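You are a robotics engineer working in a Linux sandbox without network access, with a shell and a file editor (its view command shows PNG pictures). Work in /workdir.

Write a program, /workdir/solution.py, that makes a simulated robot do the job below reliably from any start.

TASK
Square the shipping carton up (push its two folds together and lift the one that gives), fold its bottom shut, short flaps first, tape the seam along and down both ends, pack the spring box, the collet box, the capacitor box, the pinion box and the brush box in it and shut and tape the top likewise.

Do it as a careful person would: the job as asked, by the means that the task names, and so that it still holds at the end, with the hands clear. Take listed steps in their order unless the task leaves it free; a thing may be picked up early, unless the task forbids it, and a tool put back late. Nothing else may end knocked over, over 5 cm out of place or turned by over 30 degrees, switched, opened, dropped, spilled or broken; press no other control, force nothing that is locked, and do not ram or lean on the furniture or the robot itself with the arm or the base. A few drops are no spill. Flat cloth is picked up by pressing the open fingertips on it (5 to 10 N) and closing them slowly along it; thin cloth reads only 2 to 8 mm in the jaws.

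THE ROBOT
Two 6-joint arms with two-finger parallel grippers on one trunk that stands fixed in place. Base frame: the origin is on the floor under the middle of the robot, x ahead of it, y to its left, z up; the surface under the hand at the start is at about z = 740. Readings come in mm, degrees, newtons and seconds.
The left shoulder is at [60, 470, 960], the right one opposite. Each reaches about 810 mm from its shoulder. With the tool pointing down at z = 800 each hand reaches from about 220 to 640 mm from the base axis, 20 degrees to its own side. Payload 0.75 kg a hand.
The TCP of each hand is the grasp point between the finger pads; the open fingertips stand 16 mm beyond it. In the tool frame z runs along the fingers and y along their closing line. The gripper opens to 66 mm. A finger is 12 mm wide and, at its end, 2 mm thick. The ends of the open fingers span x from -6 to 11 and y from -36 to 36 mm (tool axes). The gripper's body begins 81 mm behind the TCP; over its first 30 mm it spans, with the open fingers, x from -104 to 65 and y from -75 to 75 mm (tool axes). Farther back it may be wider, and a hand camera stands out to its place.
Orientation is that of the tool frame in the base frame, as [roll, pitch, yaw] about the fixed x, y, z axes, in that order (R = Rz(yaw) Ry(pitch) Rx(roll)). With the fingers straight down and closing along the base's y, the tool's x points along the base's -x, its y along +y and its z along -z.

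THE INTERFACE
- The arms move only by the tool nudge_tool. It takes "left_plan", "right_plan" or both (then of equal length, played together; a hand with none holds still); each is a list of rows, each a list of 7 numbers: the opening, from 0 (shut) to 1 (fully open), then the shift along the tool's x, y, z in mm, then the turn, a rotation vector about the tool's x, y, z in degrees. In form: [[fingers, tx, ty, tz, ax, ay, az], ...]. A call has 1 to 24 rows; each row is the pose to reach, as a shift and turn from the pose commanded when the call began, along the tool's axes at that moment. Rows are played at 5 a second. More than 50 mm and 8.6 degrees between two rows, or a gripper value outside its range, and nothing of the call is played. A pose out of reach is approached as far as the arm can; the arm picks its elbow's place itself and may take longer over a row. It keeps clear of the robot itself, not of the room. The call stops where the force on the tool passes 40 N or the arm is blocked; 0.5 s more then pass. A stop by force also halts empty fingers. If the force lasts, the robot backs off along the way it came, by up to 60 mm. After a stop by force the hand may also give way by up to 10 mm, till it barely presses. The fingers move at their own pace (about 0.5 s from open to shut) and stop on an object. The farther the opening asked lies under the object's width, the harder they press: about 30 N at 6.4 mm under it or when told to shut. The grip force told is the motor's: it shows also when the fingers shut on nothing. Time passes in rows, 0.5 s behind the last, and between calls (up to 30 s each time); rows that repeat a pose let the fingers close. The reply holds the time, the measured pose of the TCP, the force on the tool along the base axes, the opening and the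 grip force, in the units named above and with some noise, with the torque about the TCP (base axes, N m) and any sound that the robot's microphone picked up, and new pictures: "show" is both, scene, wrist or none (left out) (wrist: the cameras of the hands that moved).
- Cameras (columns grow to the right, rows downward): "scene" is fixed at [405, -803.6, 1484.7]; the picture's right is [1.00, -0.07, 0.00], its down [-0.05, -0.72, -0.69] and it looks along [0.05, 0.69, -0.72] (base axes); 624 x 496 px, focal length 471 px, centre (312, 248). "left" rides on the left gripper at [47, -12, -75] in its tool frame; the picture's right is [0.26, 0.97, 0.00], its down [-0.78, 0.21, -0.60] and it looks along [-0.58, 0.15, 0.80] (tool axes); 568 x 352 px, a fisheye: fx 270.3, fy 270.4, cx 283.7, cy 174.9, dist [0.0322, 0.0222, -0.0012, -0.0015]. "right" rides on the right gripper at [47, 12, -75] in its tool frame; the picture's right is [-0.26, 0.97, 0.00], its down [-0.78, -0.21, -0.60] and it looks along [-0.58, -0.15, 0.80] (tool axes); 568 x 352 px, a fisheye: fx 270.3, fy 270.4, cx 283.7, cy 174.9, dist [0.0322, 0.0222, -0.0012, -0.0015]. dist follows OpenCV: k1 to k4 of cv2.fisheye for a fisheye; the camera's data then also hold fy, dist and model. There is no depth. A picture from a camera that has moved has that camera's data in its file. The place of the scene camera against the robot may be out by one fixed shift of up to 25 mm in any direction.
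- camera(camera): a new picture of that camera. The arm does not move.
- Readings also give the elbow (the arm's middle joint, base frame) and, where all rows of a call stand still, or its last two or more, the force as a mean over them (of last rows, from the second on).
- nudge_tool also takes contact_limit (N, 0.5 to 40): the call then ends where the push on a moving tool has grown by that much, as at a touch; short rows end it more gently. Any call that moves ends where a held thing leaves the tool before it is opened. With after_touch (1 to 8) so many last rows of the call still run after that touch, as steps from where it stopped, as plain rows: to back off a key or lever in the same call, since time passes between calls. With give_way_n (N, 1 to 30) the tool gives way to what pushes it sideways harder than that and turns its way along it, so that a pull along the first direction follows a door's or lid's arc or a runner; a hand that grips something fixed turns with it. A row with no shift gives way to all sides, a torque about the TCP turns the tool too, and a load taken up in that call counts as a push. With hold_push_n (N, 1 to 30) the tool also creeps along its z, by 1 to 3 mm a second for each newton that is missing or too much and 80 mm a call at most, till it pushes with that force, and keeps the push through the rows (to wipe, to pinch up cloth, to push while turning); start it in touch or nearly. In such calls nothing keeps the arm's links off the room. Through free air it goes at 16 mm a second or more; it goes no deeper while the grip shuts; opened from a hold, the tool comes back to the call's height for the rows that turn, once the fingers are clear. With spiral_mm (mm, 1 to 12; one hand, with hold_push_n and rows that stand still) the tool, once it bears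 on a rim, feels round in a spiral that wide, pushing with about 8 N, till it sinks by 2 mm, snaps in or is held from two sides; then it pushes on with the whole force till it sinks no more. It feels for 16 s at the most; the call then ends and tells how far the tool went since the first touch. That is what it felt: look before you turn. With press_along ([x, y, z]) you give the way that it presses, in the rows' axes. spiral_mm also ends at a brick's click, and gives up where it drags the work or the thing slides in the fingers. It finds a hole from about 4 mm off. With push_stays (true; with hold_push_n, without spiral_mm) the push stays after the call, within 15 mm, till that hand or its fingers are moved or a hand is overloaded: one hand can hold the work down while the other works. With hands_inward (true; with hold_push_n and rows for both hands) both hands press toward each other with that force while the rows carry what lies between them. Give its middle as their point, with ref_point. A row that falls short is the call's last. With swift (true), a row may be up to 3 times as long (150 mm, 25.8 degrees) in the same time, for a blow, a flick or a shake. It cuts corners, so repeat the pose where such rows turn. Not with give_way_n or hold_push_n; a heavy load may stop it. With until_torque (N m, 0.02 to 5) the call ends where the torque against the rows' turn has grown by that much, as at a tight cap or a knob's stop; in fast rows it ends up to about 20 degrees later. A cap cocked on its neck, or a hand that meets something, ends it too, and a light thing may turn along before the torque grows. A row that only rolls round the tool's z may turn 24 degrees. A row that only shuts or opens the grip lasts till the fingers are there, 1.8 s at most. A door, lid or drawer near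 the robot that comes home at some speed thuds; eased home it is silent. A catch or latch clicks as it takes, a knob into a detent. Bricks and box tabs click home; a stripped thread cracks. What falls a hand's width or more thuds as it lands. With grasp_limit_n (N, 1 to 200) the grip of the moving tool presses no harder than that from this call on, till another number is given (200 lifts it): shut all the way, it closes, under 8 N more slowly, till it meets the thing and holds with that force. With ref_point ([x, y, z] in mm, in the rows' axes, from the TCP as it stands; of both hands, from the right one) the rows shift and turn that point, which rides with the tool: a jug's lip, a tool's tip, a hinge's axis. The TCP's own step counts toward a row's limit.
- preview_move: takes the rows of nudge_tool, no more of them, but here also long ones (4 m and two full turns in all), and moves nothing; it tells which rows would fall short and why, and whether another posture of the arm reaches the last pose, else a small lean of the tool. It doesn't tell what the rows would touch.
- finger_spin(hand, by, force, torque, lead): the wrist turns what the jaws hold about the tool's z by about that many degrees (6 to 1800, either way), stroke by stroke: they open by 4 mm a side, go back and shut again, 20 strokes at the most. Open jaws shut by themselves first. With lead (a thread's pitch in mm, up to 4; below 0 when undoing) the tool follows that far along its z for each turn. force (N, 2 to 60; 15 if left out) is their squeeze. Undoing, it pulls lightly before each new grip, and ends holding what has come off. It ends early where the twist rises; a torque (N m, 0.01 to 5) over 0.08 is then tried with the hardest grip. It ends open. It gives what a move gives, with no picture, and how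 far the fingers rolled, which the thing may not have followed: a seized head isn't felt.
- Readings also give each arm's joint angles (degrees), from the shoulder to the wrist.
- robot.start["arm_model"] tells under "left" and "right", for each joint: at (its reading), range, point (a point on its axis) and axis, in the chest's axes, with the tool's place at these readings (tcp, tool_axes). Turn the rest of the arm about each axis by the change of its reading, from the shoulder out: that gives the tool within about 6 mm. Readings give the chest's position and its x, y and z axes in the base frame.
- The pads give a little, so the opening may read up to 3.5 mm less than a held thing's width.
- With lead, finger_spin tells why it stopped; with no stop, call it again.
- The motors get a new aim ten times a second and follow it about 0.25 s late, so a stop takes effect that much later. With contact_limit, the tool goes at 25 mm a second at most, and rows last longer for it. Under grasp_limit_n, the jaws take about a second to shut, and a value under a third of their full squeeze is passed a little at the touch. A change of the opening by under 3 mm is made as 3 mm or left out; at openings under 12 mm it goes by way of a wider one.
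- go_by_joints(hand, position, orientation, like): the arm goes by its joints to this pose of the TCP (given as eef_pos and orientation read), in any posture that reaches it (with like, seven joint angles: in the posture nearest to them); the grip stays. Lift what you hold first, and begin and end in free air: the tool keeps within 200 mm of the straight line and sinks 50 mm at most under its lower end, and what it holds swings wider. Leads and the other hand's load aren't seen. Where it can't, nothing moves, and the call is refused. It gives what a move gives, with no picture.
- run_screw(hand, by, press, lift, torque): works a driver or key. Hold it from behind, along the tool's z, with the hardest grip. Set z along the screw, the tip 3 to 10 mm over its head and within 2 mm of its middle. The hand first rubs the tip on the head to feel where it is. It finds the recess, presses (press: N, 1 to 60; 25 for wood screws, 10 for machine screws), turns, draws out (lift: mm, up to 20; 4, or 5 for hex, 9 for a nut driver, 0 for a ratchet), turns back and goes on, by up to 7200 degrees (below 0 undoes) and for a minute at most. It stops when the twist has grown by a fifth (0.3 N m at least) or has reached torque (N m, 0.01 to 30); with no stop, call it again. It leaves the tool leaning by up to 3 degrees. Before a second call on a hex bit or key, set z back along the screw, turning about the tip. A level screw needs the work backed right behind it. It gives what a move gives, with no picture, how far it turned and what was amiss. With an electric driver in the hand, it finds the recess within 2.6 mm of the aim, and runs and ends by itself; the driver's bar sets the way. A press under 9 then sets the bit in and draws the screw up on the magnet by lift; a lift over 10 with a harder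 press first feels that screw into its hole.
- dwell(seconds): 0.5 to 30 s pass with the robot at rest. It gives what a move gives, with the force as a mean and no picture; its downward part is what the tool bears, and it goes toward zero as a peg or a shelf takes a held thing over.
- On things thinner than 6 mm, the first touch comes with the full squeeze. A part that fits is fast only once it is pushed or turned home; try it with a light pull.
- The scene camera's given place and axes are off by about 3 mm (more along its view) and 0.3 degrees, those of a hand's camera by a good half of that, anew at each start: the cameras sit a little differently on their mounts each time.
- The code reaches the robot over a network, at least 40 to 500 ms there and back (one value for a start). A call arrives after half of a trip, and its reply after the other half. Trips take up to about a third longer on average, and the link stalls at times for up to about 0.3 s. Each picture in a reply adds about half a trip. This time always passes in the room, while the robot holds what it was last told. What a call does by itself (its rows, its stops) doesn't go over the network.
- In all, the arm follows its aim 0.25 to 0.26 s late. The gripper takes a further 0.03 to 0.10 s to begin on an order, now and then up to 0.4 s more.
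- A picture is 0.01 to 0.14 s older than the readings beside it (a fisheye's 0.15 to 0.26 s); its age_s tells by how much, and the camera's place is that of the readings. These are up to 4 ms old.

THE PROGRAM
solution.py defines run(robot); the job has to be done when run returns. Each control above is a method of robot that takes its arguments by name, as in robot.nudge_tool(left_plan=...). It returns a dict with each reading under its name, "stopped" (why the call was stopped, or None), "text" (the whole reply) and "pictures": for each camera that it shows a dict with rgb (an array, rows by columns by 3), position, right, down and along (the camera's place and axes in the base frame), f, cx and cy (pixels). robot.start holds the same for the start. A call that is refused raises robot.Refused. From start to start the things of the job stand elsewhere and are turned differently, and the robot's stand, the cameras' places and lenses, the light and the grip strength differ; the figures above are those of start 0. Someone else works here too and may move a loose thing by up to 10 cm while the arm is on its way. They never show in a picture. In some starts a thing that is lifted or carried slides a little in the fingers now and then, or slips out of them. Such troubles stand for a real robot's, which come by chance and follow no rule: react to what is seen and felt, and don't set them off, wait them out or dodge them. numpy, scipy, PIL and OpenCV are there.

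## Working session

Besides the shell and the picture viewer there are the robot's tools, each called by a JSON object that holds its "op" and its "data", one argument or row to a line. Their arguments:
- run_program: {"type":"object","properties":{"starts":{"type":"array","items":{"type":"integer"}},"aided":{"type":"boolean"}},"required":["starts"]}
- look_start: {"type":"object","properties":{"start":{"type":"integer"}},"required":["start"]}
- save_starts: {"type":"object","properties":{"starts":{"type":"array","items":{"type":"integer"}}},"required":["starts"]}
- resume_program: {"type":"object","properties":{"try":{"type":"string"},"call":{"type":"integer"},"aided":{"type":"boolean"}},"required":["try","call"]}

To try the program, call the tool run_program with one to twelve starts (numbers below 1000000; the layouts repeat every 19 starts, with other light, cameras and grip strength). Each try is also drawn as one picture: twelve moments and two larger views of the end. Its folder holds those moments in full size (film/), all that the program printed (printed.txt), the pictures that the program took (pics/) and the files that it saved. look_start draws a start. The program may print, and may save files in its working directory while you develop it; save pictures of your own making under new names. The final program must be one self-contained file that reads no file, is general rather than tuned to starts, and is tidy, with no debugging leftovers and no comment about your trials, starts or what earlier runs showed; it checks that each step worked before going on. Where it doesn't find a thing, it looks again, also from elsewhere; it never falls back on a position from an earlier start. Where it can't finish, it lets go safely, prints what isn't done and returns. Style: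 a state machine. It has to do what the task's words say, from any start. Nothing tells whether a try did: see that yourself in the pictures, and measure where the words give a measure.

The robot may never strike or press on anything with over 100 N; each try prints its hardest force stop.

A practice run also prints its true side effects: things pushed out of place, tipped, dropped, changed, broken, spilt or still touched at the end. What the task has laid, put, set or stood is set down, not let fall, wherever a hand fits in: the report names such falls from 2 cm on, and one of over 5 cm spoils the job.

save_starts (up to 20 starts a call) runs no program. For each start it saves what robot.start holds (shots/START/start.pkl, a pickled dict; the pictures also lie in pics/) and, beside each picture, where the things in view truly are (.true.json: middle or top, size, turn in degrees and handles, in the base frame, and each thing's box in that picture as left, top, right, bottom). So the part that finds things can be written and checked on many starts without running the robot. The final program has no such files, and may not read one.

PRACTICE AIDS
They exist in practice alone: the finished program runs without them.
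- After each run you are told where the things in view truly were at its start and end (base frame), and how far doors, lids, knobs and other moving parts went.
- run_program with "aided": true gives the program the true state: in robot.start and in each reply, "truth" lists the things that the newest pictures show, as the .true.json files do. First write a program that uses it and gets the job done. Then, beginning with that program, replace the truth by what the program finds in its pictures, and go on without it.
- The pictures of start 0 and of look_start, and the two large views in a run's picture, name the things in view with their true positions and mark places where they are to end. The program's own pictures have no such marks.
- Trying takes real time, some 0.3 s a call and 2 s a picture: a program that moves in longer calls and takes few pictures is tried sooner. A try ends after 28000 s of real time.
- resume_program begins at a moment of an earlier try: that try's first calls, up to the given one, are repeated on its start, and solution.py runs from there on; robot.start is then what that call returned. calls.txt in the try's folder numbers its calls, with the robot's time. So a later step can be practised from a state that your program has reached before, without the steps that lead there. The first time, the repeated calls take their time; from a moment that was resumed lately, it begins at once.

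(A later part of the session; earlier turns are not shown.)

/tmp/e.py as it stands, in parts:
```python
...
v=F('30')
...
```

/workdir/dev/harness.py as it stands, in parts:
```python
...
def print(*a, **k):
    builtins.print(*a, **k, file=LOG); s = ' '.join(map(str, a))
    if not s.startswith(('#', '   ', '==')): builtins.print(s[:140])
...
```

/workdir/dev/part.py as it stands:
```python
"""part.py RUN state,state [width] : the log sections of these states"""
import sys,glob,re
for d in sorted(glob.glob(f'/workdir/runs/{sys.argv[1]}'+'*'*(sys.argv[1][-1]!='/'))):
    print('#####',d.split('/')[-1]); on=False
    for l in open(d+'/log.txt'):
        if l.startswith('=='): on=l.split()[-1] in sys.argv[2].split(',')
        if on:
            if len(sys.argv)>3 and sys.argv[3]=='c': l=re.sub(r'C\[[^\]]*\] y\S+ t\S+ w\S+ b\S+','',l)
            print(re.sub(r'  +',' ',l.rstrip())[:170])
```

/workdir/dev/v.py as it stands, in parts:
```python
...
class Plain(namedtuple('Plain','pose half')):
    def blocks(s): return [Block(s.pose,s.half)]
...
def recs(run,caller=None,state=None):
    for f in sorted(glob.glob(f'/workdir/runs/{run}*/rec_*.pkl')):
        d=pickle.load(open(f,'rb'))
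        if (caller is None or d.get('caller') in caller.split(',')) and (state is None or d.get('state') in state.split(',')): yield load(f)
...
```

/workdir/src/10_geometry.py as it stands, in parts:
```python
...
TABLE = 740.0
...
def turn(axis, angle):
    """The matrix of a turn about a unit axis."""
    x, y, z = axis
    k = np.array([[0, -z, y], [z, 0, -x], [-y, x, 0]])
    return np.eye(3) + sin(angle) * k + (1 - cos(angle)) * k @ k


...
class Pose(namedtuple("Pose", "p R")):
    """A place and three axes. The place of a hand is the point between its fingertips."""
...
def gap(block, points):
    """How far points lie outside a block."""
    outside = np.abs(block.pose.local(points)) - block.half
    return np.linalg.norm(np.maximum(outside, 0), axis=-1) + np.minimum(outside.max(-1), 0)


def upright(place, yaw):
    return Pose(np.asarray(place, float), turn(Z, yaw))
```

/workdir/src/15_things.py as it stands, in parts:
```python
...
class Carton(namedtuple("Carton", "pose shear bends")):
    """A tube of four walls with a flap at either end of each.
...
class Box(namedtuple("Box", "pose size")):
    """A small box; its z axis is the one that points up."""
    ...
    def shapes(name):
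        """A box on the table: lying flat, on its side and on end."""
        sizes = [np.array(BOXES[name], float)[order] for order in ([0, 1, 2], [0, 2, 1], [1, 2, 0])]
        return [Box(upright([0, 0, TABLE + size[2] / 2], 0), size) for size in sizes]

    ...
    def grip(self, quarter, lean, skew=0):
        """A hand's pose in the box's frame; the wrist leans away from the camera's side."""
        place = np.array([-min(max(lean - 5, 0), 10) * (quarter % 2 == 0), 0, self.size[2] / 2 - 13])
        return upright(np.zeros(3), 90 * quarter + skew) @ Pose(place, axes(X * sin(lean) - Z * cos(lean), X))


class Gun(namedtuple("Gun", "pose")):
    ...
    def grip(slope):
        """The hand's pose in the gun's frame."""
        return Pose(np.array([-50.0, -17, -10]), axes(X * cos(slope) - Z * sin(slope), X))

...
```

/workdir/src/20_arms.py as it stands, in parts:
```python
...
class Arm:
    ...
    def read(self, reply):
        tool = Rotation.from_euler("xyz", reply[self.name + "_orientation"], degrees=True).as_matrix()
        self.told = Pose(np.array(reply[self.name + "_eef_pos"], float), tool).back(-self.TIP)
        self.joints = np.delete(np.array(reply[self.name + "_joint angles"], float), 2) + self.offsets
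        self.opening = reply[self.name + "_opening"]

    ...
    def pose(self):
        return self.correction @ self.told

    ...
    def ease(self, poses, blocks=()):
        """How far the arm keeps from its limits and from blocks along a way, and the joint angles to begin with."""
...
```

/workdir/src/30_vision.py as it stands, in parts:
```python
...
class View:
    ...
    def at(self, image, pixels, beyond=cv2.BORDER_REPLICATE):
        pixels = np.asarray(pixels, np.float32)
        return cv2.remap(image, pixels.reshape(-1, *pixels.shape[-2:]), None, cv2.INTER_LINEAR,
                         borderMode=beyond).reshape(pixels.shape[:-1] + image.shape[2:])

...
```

View /tmp/m.png

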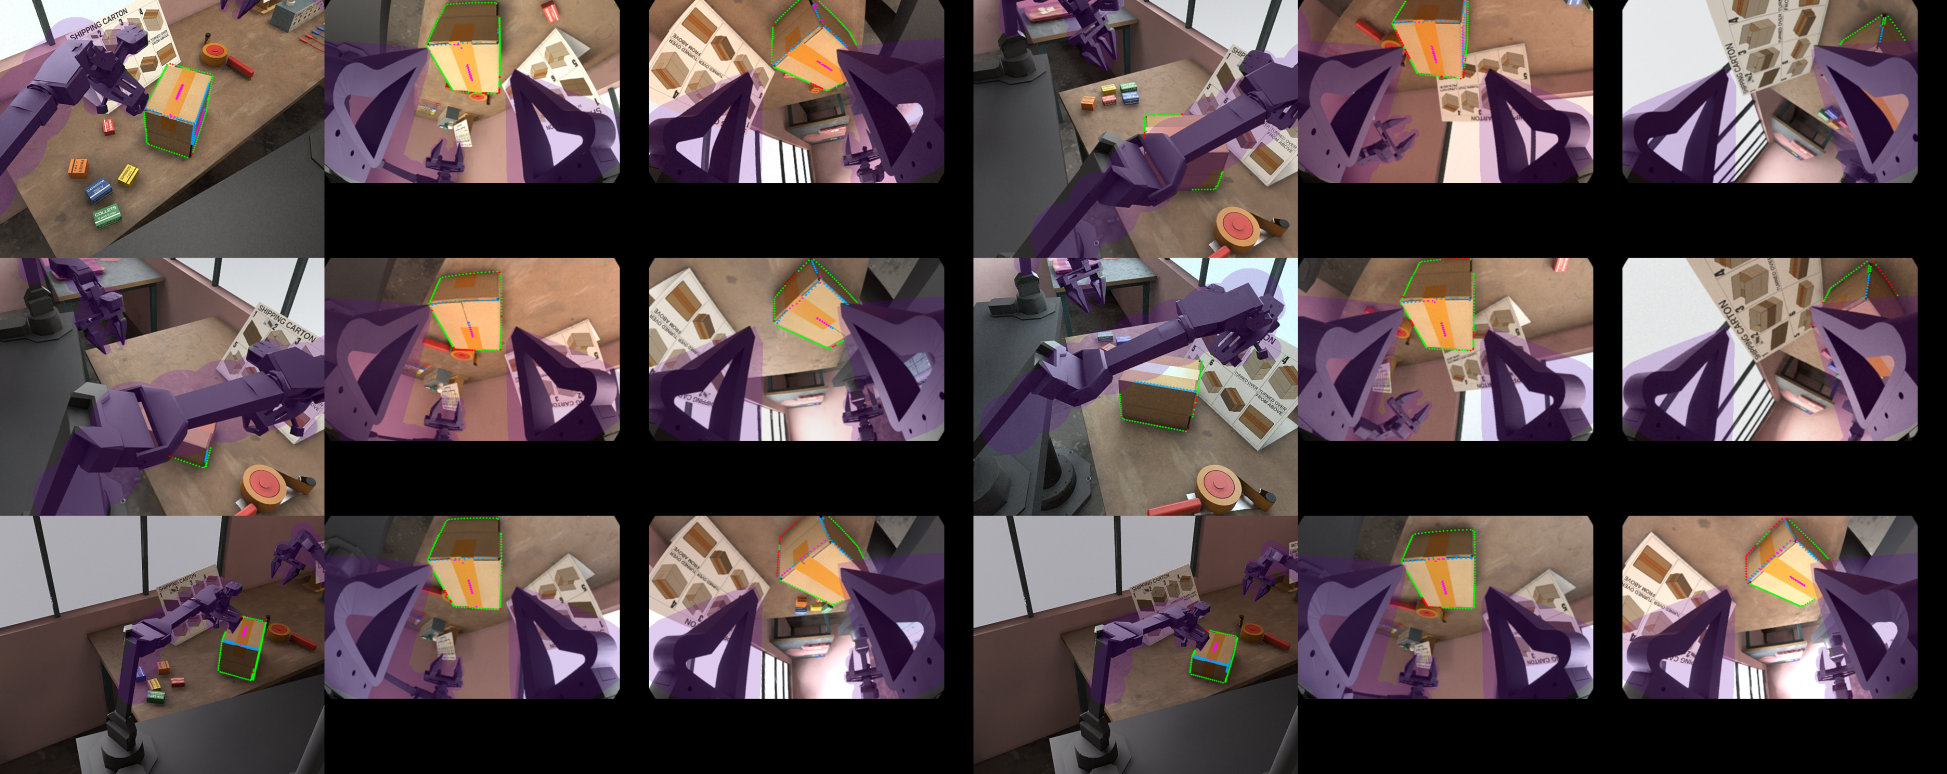

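```bash
cd /workdir; cat > /tmp/a.py <<'E'
exec(open('/workdir/dev/v.py').read())
r=next(recs('096_start9','pack'))
arm=r.arms[1]
def test(name,along,across,lean,facing):
    out=[]
    for dx,dy,yaw in((0,0,-45),(25,20,-45),(-25,-20,-45),(0,0,-33),(0,0,-57)):
        c=Carton(upright([445+dx,-160+dy,TABLE+50.5],yaw),90.,(0,-50,0,-50)+(90,)*4)
        box=Box.shapes(name)[0]; hold=box.grip(0,lean)
        floor=-50.5+4*(1+(abs(along)>0)); place=np.array([along,across,floor+box.size[2]/2+3])
        inward=turn(Y,-7*np.sign(along)) if facing%180==0 else turn(X,7*np.sign(across))
        hand=c.pose@Pose(place,inward@turn(Z,facing))@hold
        out.append(round(arm.ease([hand+190*Z,hand])[0]))
    balls=arm.BODY_BALLS
    g=[min(min(gap(b,(hand+h*Z).at(balls[i,:3]))-balls[i,3] for b in c.blocks()) for h in(0,20,40,80)) for i in range(len(balls))]
    print(name,along,across,lean,facing,out,np.round(g))
for lean in(-11,0,4,10): test('pinion',0,-46,lean,270)
for lean in(-11,-5): test('pinion',0,-46,lean,90)
test('pinion',0,-39,-10,0);test('pinion',0,-39,-10,180)
test('collet',-29,32,-11,270);test('collet',-30,36,-11,270);test('capacitor',31,37,-11,270)
test('spring',-69,-32,19,180);test('brush',70,-32,19,0)
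E
python /tmp/a.py; grep -n "inward" src/40_job.py; python dev/part.py 096_start9 pack,splay | cut -c1-150;  python dev/part.py 096_start6 pack | grep -E "down|picked" | cut -c1-170
```

```text
pinion 0 -46 -11 270 [25, 25, 25, 25, 25] [ 24.  24.  21.  21. -15.  58.  76.  32.  73.]
pinion 0 -46 0 270 [25, 25, 25, 25, 25] [33. 33. 34. 34.  5. 29. 65. 49. 85.]
pinion 0 -46 4 270 [25, 23, 25, 25, 25] [33. 33. 40. 40. 11. 18. 56. 54. 83.]
pinion 0 -46 10 270 [25, 15, 25, 25, 25] [33. 33. 52. 52. 23. -2. 38. 62. 80.]
pinion 0 -46 -11 90 [4, 4, 4, 14, 8] [33. 33. 49. 49. 25. 33. 56. 63. 80.]
pinion 0 -46 -5 90 [4, 4, 4, 15, 9] [33. 33. 41. 41. 36. 19. 46. 55. 83.]
pinion 0 -39 -10 0 [25, 25, 25, 25, 25] [49. -4. 51. 11. 24. 26. 59. 41. 55.]
pinion 0 -39 -10 180 [25, 25, 25, 25, 25] [-4. 49. 11. 51. 24. 26. 59. 41. 55.]
collet -29 32 -11 270 [22, 25, 18, 23, 24] [59.  4. 56. 29. 12. 40. 63. 43. 55.]
collet -30 36 -11 270 [23, 25, 19, 23, 24] [60.  3. 57. 28. 15. 38. 60. 42. 54.]
capacitor 31 37 -11 270 [25, 25, 20, 25, 23] [ 2. 60. 27. 57. 17. 39. 61. 41. 55.]
spring -69 -32 19 180 [25, 25, 25, 25, 25] [-13.  35.   2.  51.  32.   9.  32.  30.  40.]
brush 70 -32 19 0 [25, 25, 25, 25, 25] [ 34. -14.  50.   1.  31.  10.  31.  29.  40.]
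392:            inward = turn(Y, -7 * np.sign(along)) if facing % 180 else turn(X, 7 * np.sign(across))
393:            return self.carton.pose @ Pose(place, inward @ turn(Z, facing - 90 * grip[0])) @ hold
577:        """Bends a short flap inward by pinching it and rolling the hand about its crease."""
##### 096_start9
== #414 t=1022 r=735 splay
#416 [(-38, 0), (30, 5)] l[-1 -1 6]o0 r[-1 -1 1]o0 C[ 441 -157 790] y-45 t0 w92 b0/-0/-0/1
 locate 0.90 d[2 0 0] y1 w-1 b3/1/1/1 C[ 441 -157 790] y-45 t0 w92 b0/-0/-0/1
#422 [0. 0.] l[-3 -2 -2]o0 r[-3 2 1]o0 C[ 438 -156 791] y-49 t0 w92 b0/-13/-0/-12
#423 [ 0.5 -0.1] l[-3 -1 -4]o0 r[-3 3 0]o0 C[ 437 -157 790] y-48 t0 w92 b0/-27/-0/-22
#424 [ 0.8 -0. ] l[-9 -6 1]o0 r[-2 2 3]o0 C[ 437 -157 790] y-48 t0 w92 b0/-33/-0/-32
#425 [2.6 0.4] l[-4 1 -3]o0 r[-2 2 2]o0 C[ 437 -157 790] y-48 t0 w92 b0/-42/-0/-32
#426 [2.5 0.7] l[ 6 9 -1]o0 r[-3 2 2]o0 C[ 437 -157 790] y-48 t0 w92 b0/-60/-0/-48
#427 [1.1 0.9] l[ 4 9 -9]o0 r[-1 0 3]o0 C[ 436 -157 790] y-48 t0 w92 b0/-79/-0/-62
#428 [-1.4 1.5] l[ 2 7 -9]o0 r[-2 -1 -3]o0 C[ 436 -157 790] y-48 t0 w92 b0/-90/-0/-83
#429 [-2. 0.9] l[-1 5 -9]o0 r[-1 0 -3]o0 C[ 436 -157 790] y-48 t0 w93 b0/-103/-0/-98
 carton 0.91 d[ 3 -2 0] y1 w-1 b2/-2/-1/-2 C[ 436 -157 790] y-48 t0 w93 b0/-63/-0/-59
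== #436 t=1079 r=774 pack
 locate bru 0.90 d[-2 -1 0] y-1
#443 ('picked', 'brush', (0, 0, 0)) l[-1 -1 2]o35 C[ 436 -157 790] y-48 t0 w93 b2/-63/-0/-59
#449 ('down', 'brush') l[-2 0 2]o35 box[-201 103 -38] y-42 t1
 locate bru 0.90 d[-1 0 0] y-0
== #455 t=1128 r=800 pack
 locate bru 0.88 d[-2 0 0] y0
#467 ('picked', 'brush', (0, 19, 0)) r[-1 0 -1]o35
 locate 0.88 d[0 0 0] y1 w-1 b1/-0/1/-4 C[ 436 -157 790] y-48 t0 w93 b0/-63/-0/-59
#477 ('down', 'brush') r[-5 -4 -3]o35 C[ 436 -158 791] y-48 t0 w93 b0/-65/-1/-71 box[ 76 -39 -28] y1 t8
 carton 0.89 d[ 3 -2 0] y0 w-1 b2/-2/-1/-2 C[ 431 -162 790] y-48 t0 w93 b0/-62/-0/-59
== #486 t=1186 r=839 pack
 locate pin 0.90 d[-3 1 0] y-1
#494 ('picked', 'pinion', (0, 0, 0)) l[ 0 2 -1]o49 C[ 431 -162 790] y-48 t0 w93 b2/-62/-0/-59
#498 ('down', 'pinion') l[-3 3 0]o49 box[-205 108 -32] y-42 t0
 locate pin 0.90 d[-2 -1 0] y-0
== #504 t=1234 r=863 pack
 locate pin 0.88 d[-1 3 0] y-0
#514 ('picked', 'pinion', (3, -10, 0)) r[0 0 0]o49
 locate 0.80 d[-1 -1 0] y1 w-1 b2/0/1/-4 C[ 431 -162 790] y-48 t0 w93 b0/-62/-0/-59
#526 ('down', 'pinion') r[-1 -1 -2]o49 C[ 427 -168 791] y-48 t0 w93 b0/-65/-1/-58 box[ 7 -33 -26] y1 t7
 carton 0.90 d[ 3 -3 0] y0 w-1 b2/-2/-1/-2 C[ 423 -172 790] y-49 t0 w93 b0/-62/-0/-58
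== #534 t=1290 r=903 pack
 locate spr 0.91 d[-2 0 0] y-1
#541 ('picked', 'spring', (0, 0, 0)) l[ 0 -1 1]o39 C[ 423 -173 790] y-50 t0 w93 b2/-62/-0/-58
#546 ('down', 'spring') l[0 3 1]o39 C[ 423 -173 790] y-49 t0 w93 b2/-62/-0/-58 box[-211 117 -37] y-40 t0
 locate spr 0.91 d[0 0 0] y-0
== #552 t=1337 r=927 pack
 locate spr 0.89 d[-2 0 0] y-0
#562 ('picked', 'spring', (0, 19, 0)) r[-1 1 -1]o39
 locate 0.79 d[ 2 -2 0] y0 w-0 b-3/-2/0/-5 C[ 423 -172 790] y-49 t0 w93 b0/-62/-0/-58
#575 ('down', 'spring') r[0 1 1]o39 C[ 423 -173 790] y-49 t0 w93 b2/-62/-0/-59 box[-71 -33 -22] y0 t7
 carton 0.89 d[ 3 -2 0] y0 w-1 b2/-2/-1/-2 C[ 420 -175 790] y-48 t0 w93 b0/-62/-0/-59
== #583 t=1401 r=969 pack
 locate col 0.46 d[ 5 -20 0] y-1
pack: the collet box is not where it was
== #599 t=1439 r=989 pack
 locate col 0.48 d[ 5 -20 0] y-1
pack: the collet box is not where it was
== #614 t=1471 r=1007 pack
 locate col 0.62 d[-17 -6 20] y-23
#620 ('picked', 'collet', (0, 0, 0)) l[-1 1 0]o0 C[ 420 -175 790] y-48 t0 w93 b2/-62/-0/-59
pack: the fingers have missed the collet box
== #632 t=1509 r=1027 pack
 locate col 0.92 d[-3 -2 0] y-0
#638 ('picked', 'collet', (0, 0, 0)) l[-1 -1 1]o41
#643 ('down', 'collet') l[0 1 1]o41 box[-205 126 -35] y-42 t0
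 locate col 0.92 d[-3 -1 0] y-0
== #649 t=1550 r=1049 pack
 locate col 0.92 d[4 1 0] y-0
#659 ('picked', 'collet', (2, -11, 12)) r[-2 -1 -2]o43 C[ 420 -175 790] y-48 t0 w93 b0/-62/-0/-59
 locate 0.79 d[ 1 -1 0] y1 w-1 b0/-0/1/-4 C[ 420 -175 790] y-48 t0 w93 b0/-62/-0/-59
#670 ('down', 'collet') r[-1 -3 -4]o42 C[ 420 -175 791] y-48 t0 w93 b2/-62/-0/-61 box[-24 27 -24] y-5 t7
 carton 0.90 d[ 3 -2 0] y0 w-1 b2/-2/-1/-2 C[ 420 -175 790] y-48 t0 w93 b0/-62/-0/-59
== #678 t=1604 r=1089 pack
 locate cap 0.92 d[-3 1 0] y-1
#685 ('picked', 'capacitor', (0, 0, 0)) l[0 0 2]o44 C[ 420 -175 790] y-48 t0 w93 b2/-62/-0/-59
#691 ('down', 'capacitor') l[ 0 -1 2]o44 box[-204 123 -34] y-41 t0
 locate cap 0.92 d[-2 -1 0] y-1
== #697 t=1653 r=1116 pack
 locate cap 0.92 d[5 1 0] y-1
#707 ('picked', 'capacitor', (2, -11, 12)) r[ 0 0 -2]o47 C[ 420 -175 790] y-48 t0 w93 b0/-62/-0/-59
 locate 0.73 d[ 3 -1 0] y1 w-1 b2/-2/-2/-5 C[ 420 -175 790] y-48 t0 w93 b0/-62/-0/-59
#718 ('down', 'capacitor') r[-2 0 -3]o47 C[ 420 -175 791] y-48 t0 w93 b0/-62/-1/-61 box[ 32 27 -23] y-10 t7
 carton 0.91 d[ 3 -3 0] y0 w-0 b2/-2/-1/-2 C[ 420 -175 790] y-48 t0 w93 b0/-62/-0/-59
#566 ('picked', 'brush', (0, 0, 0)) l[ 0 -1 1]o35 C[ 445 -158 790] y-45 t0 w92 b1/-63/-1/-57
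#571 ('down', 'brush') l[1 2 1]o35 C[ 446 -158 790] y-45 t0 w92 b1/-63/-1/-57 box[-205 104 -38] y-44 t0
#587 ('picked', 'brush', (0, 19, 0)) r[2 1 0]o35
#597 ('down', 'brush') r[-1 0 -1]o35 C[ 446 -157 790] y-45 t0 w92 b0/-65/-1/-60 box[ 65 -38 -28] y-0 t7
#613 ('picked', 'pinion', (0, 0, 0)) l[-1 0 0]o49 C[ 440 -163 790] y-45 t0 w92 b1/-63/-1/-57
#618 ('down', 'pinion') l[-1 1 -1]o49 box[-206 109 -32] y-45 t0
#634 ('picked', 'pinion', (3, -10, 0)) r[-2 -1 -5]o49
#647 ('down', 'pinion') r[ 0 -1 -2]o49 C[ 435 -169 791] y-46 t0 w92 b0/-64/-1/-57 box[ -6 -33 -22] y-0 t7
#663 ('picked', 'capacitor', (0, 0, 0)) l[-1 0 0]o44 C[ 431 -175 790] y-47 t0 w92 b1/-62/-1/-57
#668 ('down', 'capacitor') l[-1 0 0]o44 box[-210 118 -34] y-42 t0
#684 ('picked', 'capacitor', (2, -11, 12)) r[ 0 -1 1]o47
#695 ('down', 'capacitor') r[-2 -2 -2]o47 C[ 431 -174 790] y-47 t0 w92 b0/-62/-1/-58 box[ 33 27 -27] y-11 t7
#711 ('picked', 'spring', (0, 0, 0)) l[-1 1 -2]o39 C[ 431 -175 790] y-47 t0 w92 b0/-62/-1/-57
#716 ('down', 'spring') l[-1 -1 -1]o39 box[-210 117 -37] y-42 t1
#734 ('picked', 'spring', (0, 19, 0)) r[-1 -1 -2]o39
#748 ('down', 'spring') r[ 1 -2 -1]o39 C[ 431 -175 790] y-47 t0 w92 b0/-64/-1/-57 box[-67 -36 -26] y-1 t7
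#764 ('picked', 'collet', (0, 0, 0)) l[-1 0 -1]o41 C[ 426 -179 790] y-46 t0 w92 b0/-62/-1/-57
#769 ('down', 'collet') l[ 0 1 -1]o41 box[-207 130 -35] y-43 t0
#785 ('picked', 'collet', (2, -11, 12)) r[ 1 -2 -3]o43
#795 ('down', 'collet') r[ 1 4 10]o41 C[ 426 -179 790] y-46 t0 w92 b0/-62/-1/-59 box[-31 28 -12] y5 t33
```

```bash
cd /workdir; sed -i 's/if facing%180==0 else/if facing%180 else/; s/^for lean in(-11,0,4,10)/for lean in(0,6,10,14)/' /tmp/a.py; python /tmp/a.py; python dev/part.py 096_start8 splay | cut -c1-150; python dev/part.py 096_start10 splay | cut -c1-150;  python dev/part.py 096_start6 splay | cut -c1-150
```

```text
pinion 0 -46 0 270 [25, 25, 25, 25, 25] [28. 28. 25. 25. -8. 48. 81. 38. 83.]
pinion 0 -46 6 270 [25, 25, 25, 25, 25] [33. 33. 33. 33.  3. 31. 67. 48. 85.]
pinion 0 -46 10 270 [25, 22, 25, 25, 25] [33. 33. 42. 42. 12. 18. 55. 56. 84.]
pinion 0 -46 14 270 [25, 17, 25, 25, 25] [33. 33. 51. 51. 21.  4. 43. 64. 82.]
pinion 0 -46 -11 90 [4, 4, 4, 15, 9] [33. 33. 39. 39. 38. 16. 43. 54. 83.]
pinion 0 -46 -5 90 [5, 5, 5, 17, 9] [33. 33. 31. 31. 50.  2. 32. 46. 85.]
pinion 0 -39 -10 0 [25, 24, 25, 25, 25] [33.  9. 56. 22. 25. 26. 70. 47. 54.]
pinion 0 -39 -10 180 [25, 25, 25, 25, 25] [ 9. 33. 22. 56. 25. 26. 70. 47. 54.]
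collet -29 32 -11 270 [25, 25, 25, 25, 25] [49. 18. 48. 43. 24. 23. 50. 61. 79.]
collet -30 36 -11 270 [25, 24, 25, 25, 25] [46. 17. 44. 42. 28. 20. 47. 58. 78.]
capacitor 31 37 -11 270 [25, 23, 25, 25, 25] [16. 46. 41. 44. 30. 21. 48. 59. 79.]
spring -69 -32 19 180 [25, 25, 25, 25, 25] [ 5. 23. 18. 47. 18. 21. 50. 47. 66.]
brush 70 -32 19 0 [25, 25, 25, 25, 25] [22.  4. 46. 16. 17. 22. 48. 45. 66.]
##### 096_start8
== #588 t=1532 r=1149 splay
#590 [(-45, 0), (30, 5)] l[0 0 3]o0 r[0 1 2]o0 C[ 448 -165 790] y-45 t0 w91 b-0/-6/-0/1
 locate 0.87 d[2 2 0] y-0 w1 b1/1/-0/-0 C[ 448 -165 790] y-45 t0 w91 b-0/-6/-0/1
#596 [0. 0.] l[-1 -1 -1]o0 r[-2 3 0]o0 C[ 444 -168 790] y-46 t0 w91 b-0/-22/-0/-11
#597 [0.2 0. ] l[-3 -1 -3]o0 r[-4 2 0]o0 C[ 444 -167 790] y-46 t0 w91 b-0/-32/-0/-23
#598 [ 0.5 -0.2] l[-7 -5 -1]o0 r[-2 3 2]o0 C[ 444 -167 790] y-46 t0 w91 b-0/-41/-0/-33
#599 [1.8 0.2] l[-6 -2 -2]o0 r[-2 3 1]o0 C[ 444 -167 790] y-46 t0 w91 b-0/-44/-0/-34
#600 [2.4 0.4] l[ 17 24 -18]o0 r[-3 -1 1]o0 C[ 436 -175 797] y-45 t6 w91 b-0/-41/-0/-31
#601 [-2. 0.3] l[12 14 -5]o0 r[0 1 3]o0 C[ 434 -177 797] y-46 t5 w91 b-0/-41/-0/-45
#602 [-2. 0.8] l[ 2 10 -15]o0 r[-4 -3 -6]o0 C[ 396 -212 791] y-50 t1 w91 b-0/-33/-0/-23
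#603 [-2. -0.6] l[ -3 10 -22]o0 r[ 1 -1 2]o0 C[ 396 -212 790] y-50 t0 w91 b-0/-33/-0/-25
 carton 0.91 d[2 2 0] y-1 w1 b-1/1/0/-1 C[ 396 -212 790] y-49 t0 w91 b-0/-33/-0/-22 4s
##### 096_start10
== #335 t=948 r=706 splay
#337 [(-45, 0), (30, 5)] l[-1 0 4]o0 r[-1 0 1]o0 C[ 443 -162 790] y-45 t0 w92 b-0/-1/-0/0
 locate 0.92 d[ 4 -1 0] y0 w-1 b7/1/-5/2 C[ 443 -162 790] y-45 t0 w92 b-0/-1/-0/0
#345 [0. 0.] l[-5 -3 -3]o0 r[-2 3 0]o0 C[ 439 -162 790] y-48 t0 w92 b-0/-15/-0/-14
#346 [0.9 0.1] l[-2 1 -6]o0 r[-4 3 0]o0 C[ 437 -163 790] y-48 t0 w92 b-0/-32/-0/-25
#347 [ 0.6 -0.2] l[-8 -5 -2]o0 r[-3 4 2]o0 C[ 437 -163 790] y-48 t0 w92 b-0/-38/-0/-35
#348 [1.9 0.2] l[-7 -3 -3]o0 r[-3 3 1]o0 C[ 438 -162 790] y-48 t0 w92 b-0/-41/-0/-36
#349 [2.5 0.4] l[ 9 14 -13]o0 r[-2 1 2]o0 C[ 437 -163 790] y-48 t0 w92 b-0/-74/-0/-51
#350 [-1.4 0.5] l[ 5 9 -9]o0 r[-2 1 2]o0 C[ 437 -163 790] y-48 t0 w92 b-0/-81/-0/-64
#351 [-2. 0.9] l[ 2 6 -8]o0 r[-3 0 -3]o0 C[ 437 -163 790] y-48 t0 w92 b-0/-92/-0/-83
#352 [-2. 0.2] l[ 1 9 -14]o0 r[-2 1 -3]o0 C[ 437 -162 790] y-47 t0 w92 b-0/-108/-4/-97
 carton 0.90 d[ 1 -1 0] y0 w-1 b2/-3/-2/-1 C[ 420 -188 790] y-47 t0 w92 b-0/-64/-1/-58
##### 096_start6
== #536 t=1367 r=1058 splay
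#538 [(-38, 0), (30, 5)] l[0 0 5]o0 r[-1 1 1]o0 C[ 445 -161 790] y-45 t0 w92 b0/0/-0/0
 locate 0.94 d[1 2 0] y-0 w1 b1/1/2/0 C[ 445 -161 790] y-45 t0 w92 b0/0/-0/0
#544 [0. 0.] l[-1 0 0]o0 r[-2 2 2]o0 C[ 445 -160 790] y-47 t0 w92 b0/-6/-0/-6
#545 [ 0.1 -0. ] l[-4 0 -1]o0 r[-1 4 3]o0 C[ 444 -159 790] y-47 t0 w92 b0/-15/-0/-13
#546 [0.6 0.5] l[-2 1 -3]o0 r[-4 2 0]o0 C[ 444 -159 790] y-47 t0 w92 b0/-28/-0/-27
#547 [0.6 0.2] l[-9 -6 3]o0 r[-2 3 2]o0 C[ 445 -159 790] y-47 t0 w92 b0/-32/-0/-38
#548 [2.5 0.4] l[-6 -2 0]o0 r[-2 1 1]o0 C[ 445 -158 790] y-46 t0 w92 b0/-37/-0/-40
#549 [3.4 0.4] l[ 1 7 -6]o0 r[-1 2 1]o0 C[ 446 -158 790] y-46 t0 w92 b0/-63/-0/-53
#550 [1.7 0.6] l[ -1 5 -10]o0 r[-1 1 1]o0 C[ 445 -158 790] y-46 t0 w92 b0/-80/-0/-65
#551 [-0.3 0.9] l[-4 3 -9]o0 r[-2 0 -3]o0 C[ 445 -158 790] y-46 t0 w92 b0/-93/-0/-81
#552 [-2. 0.3] l[-5 1 -6]o0 r[ 0 1 -4]o0 C[ 445 -157 790] y-45 t0 w92 b0/-103/-2/-96
 carton 0.94 d[0 2 0] y-0 w1 b1/-1/0/-2 C[ 446 -157 790] y-45 t0 w92 b0/-63/-1/-57
```

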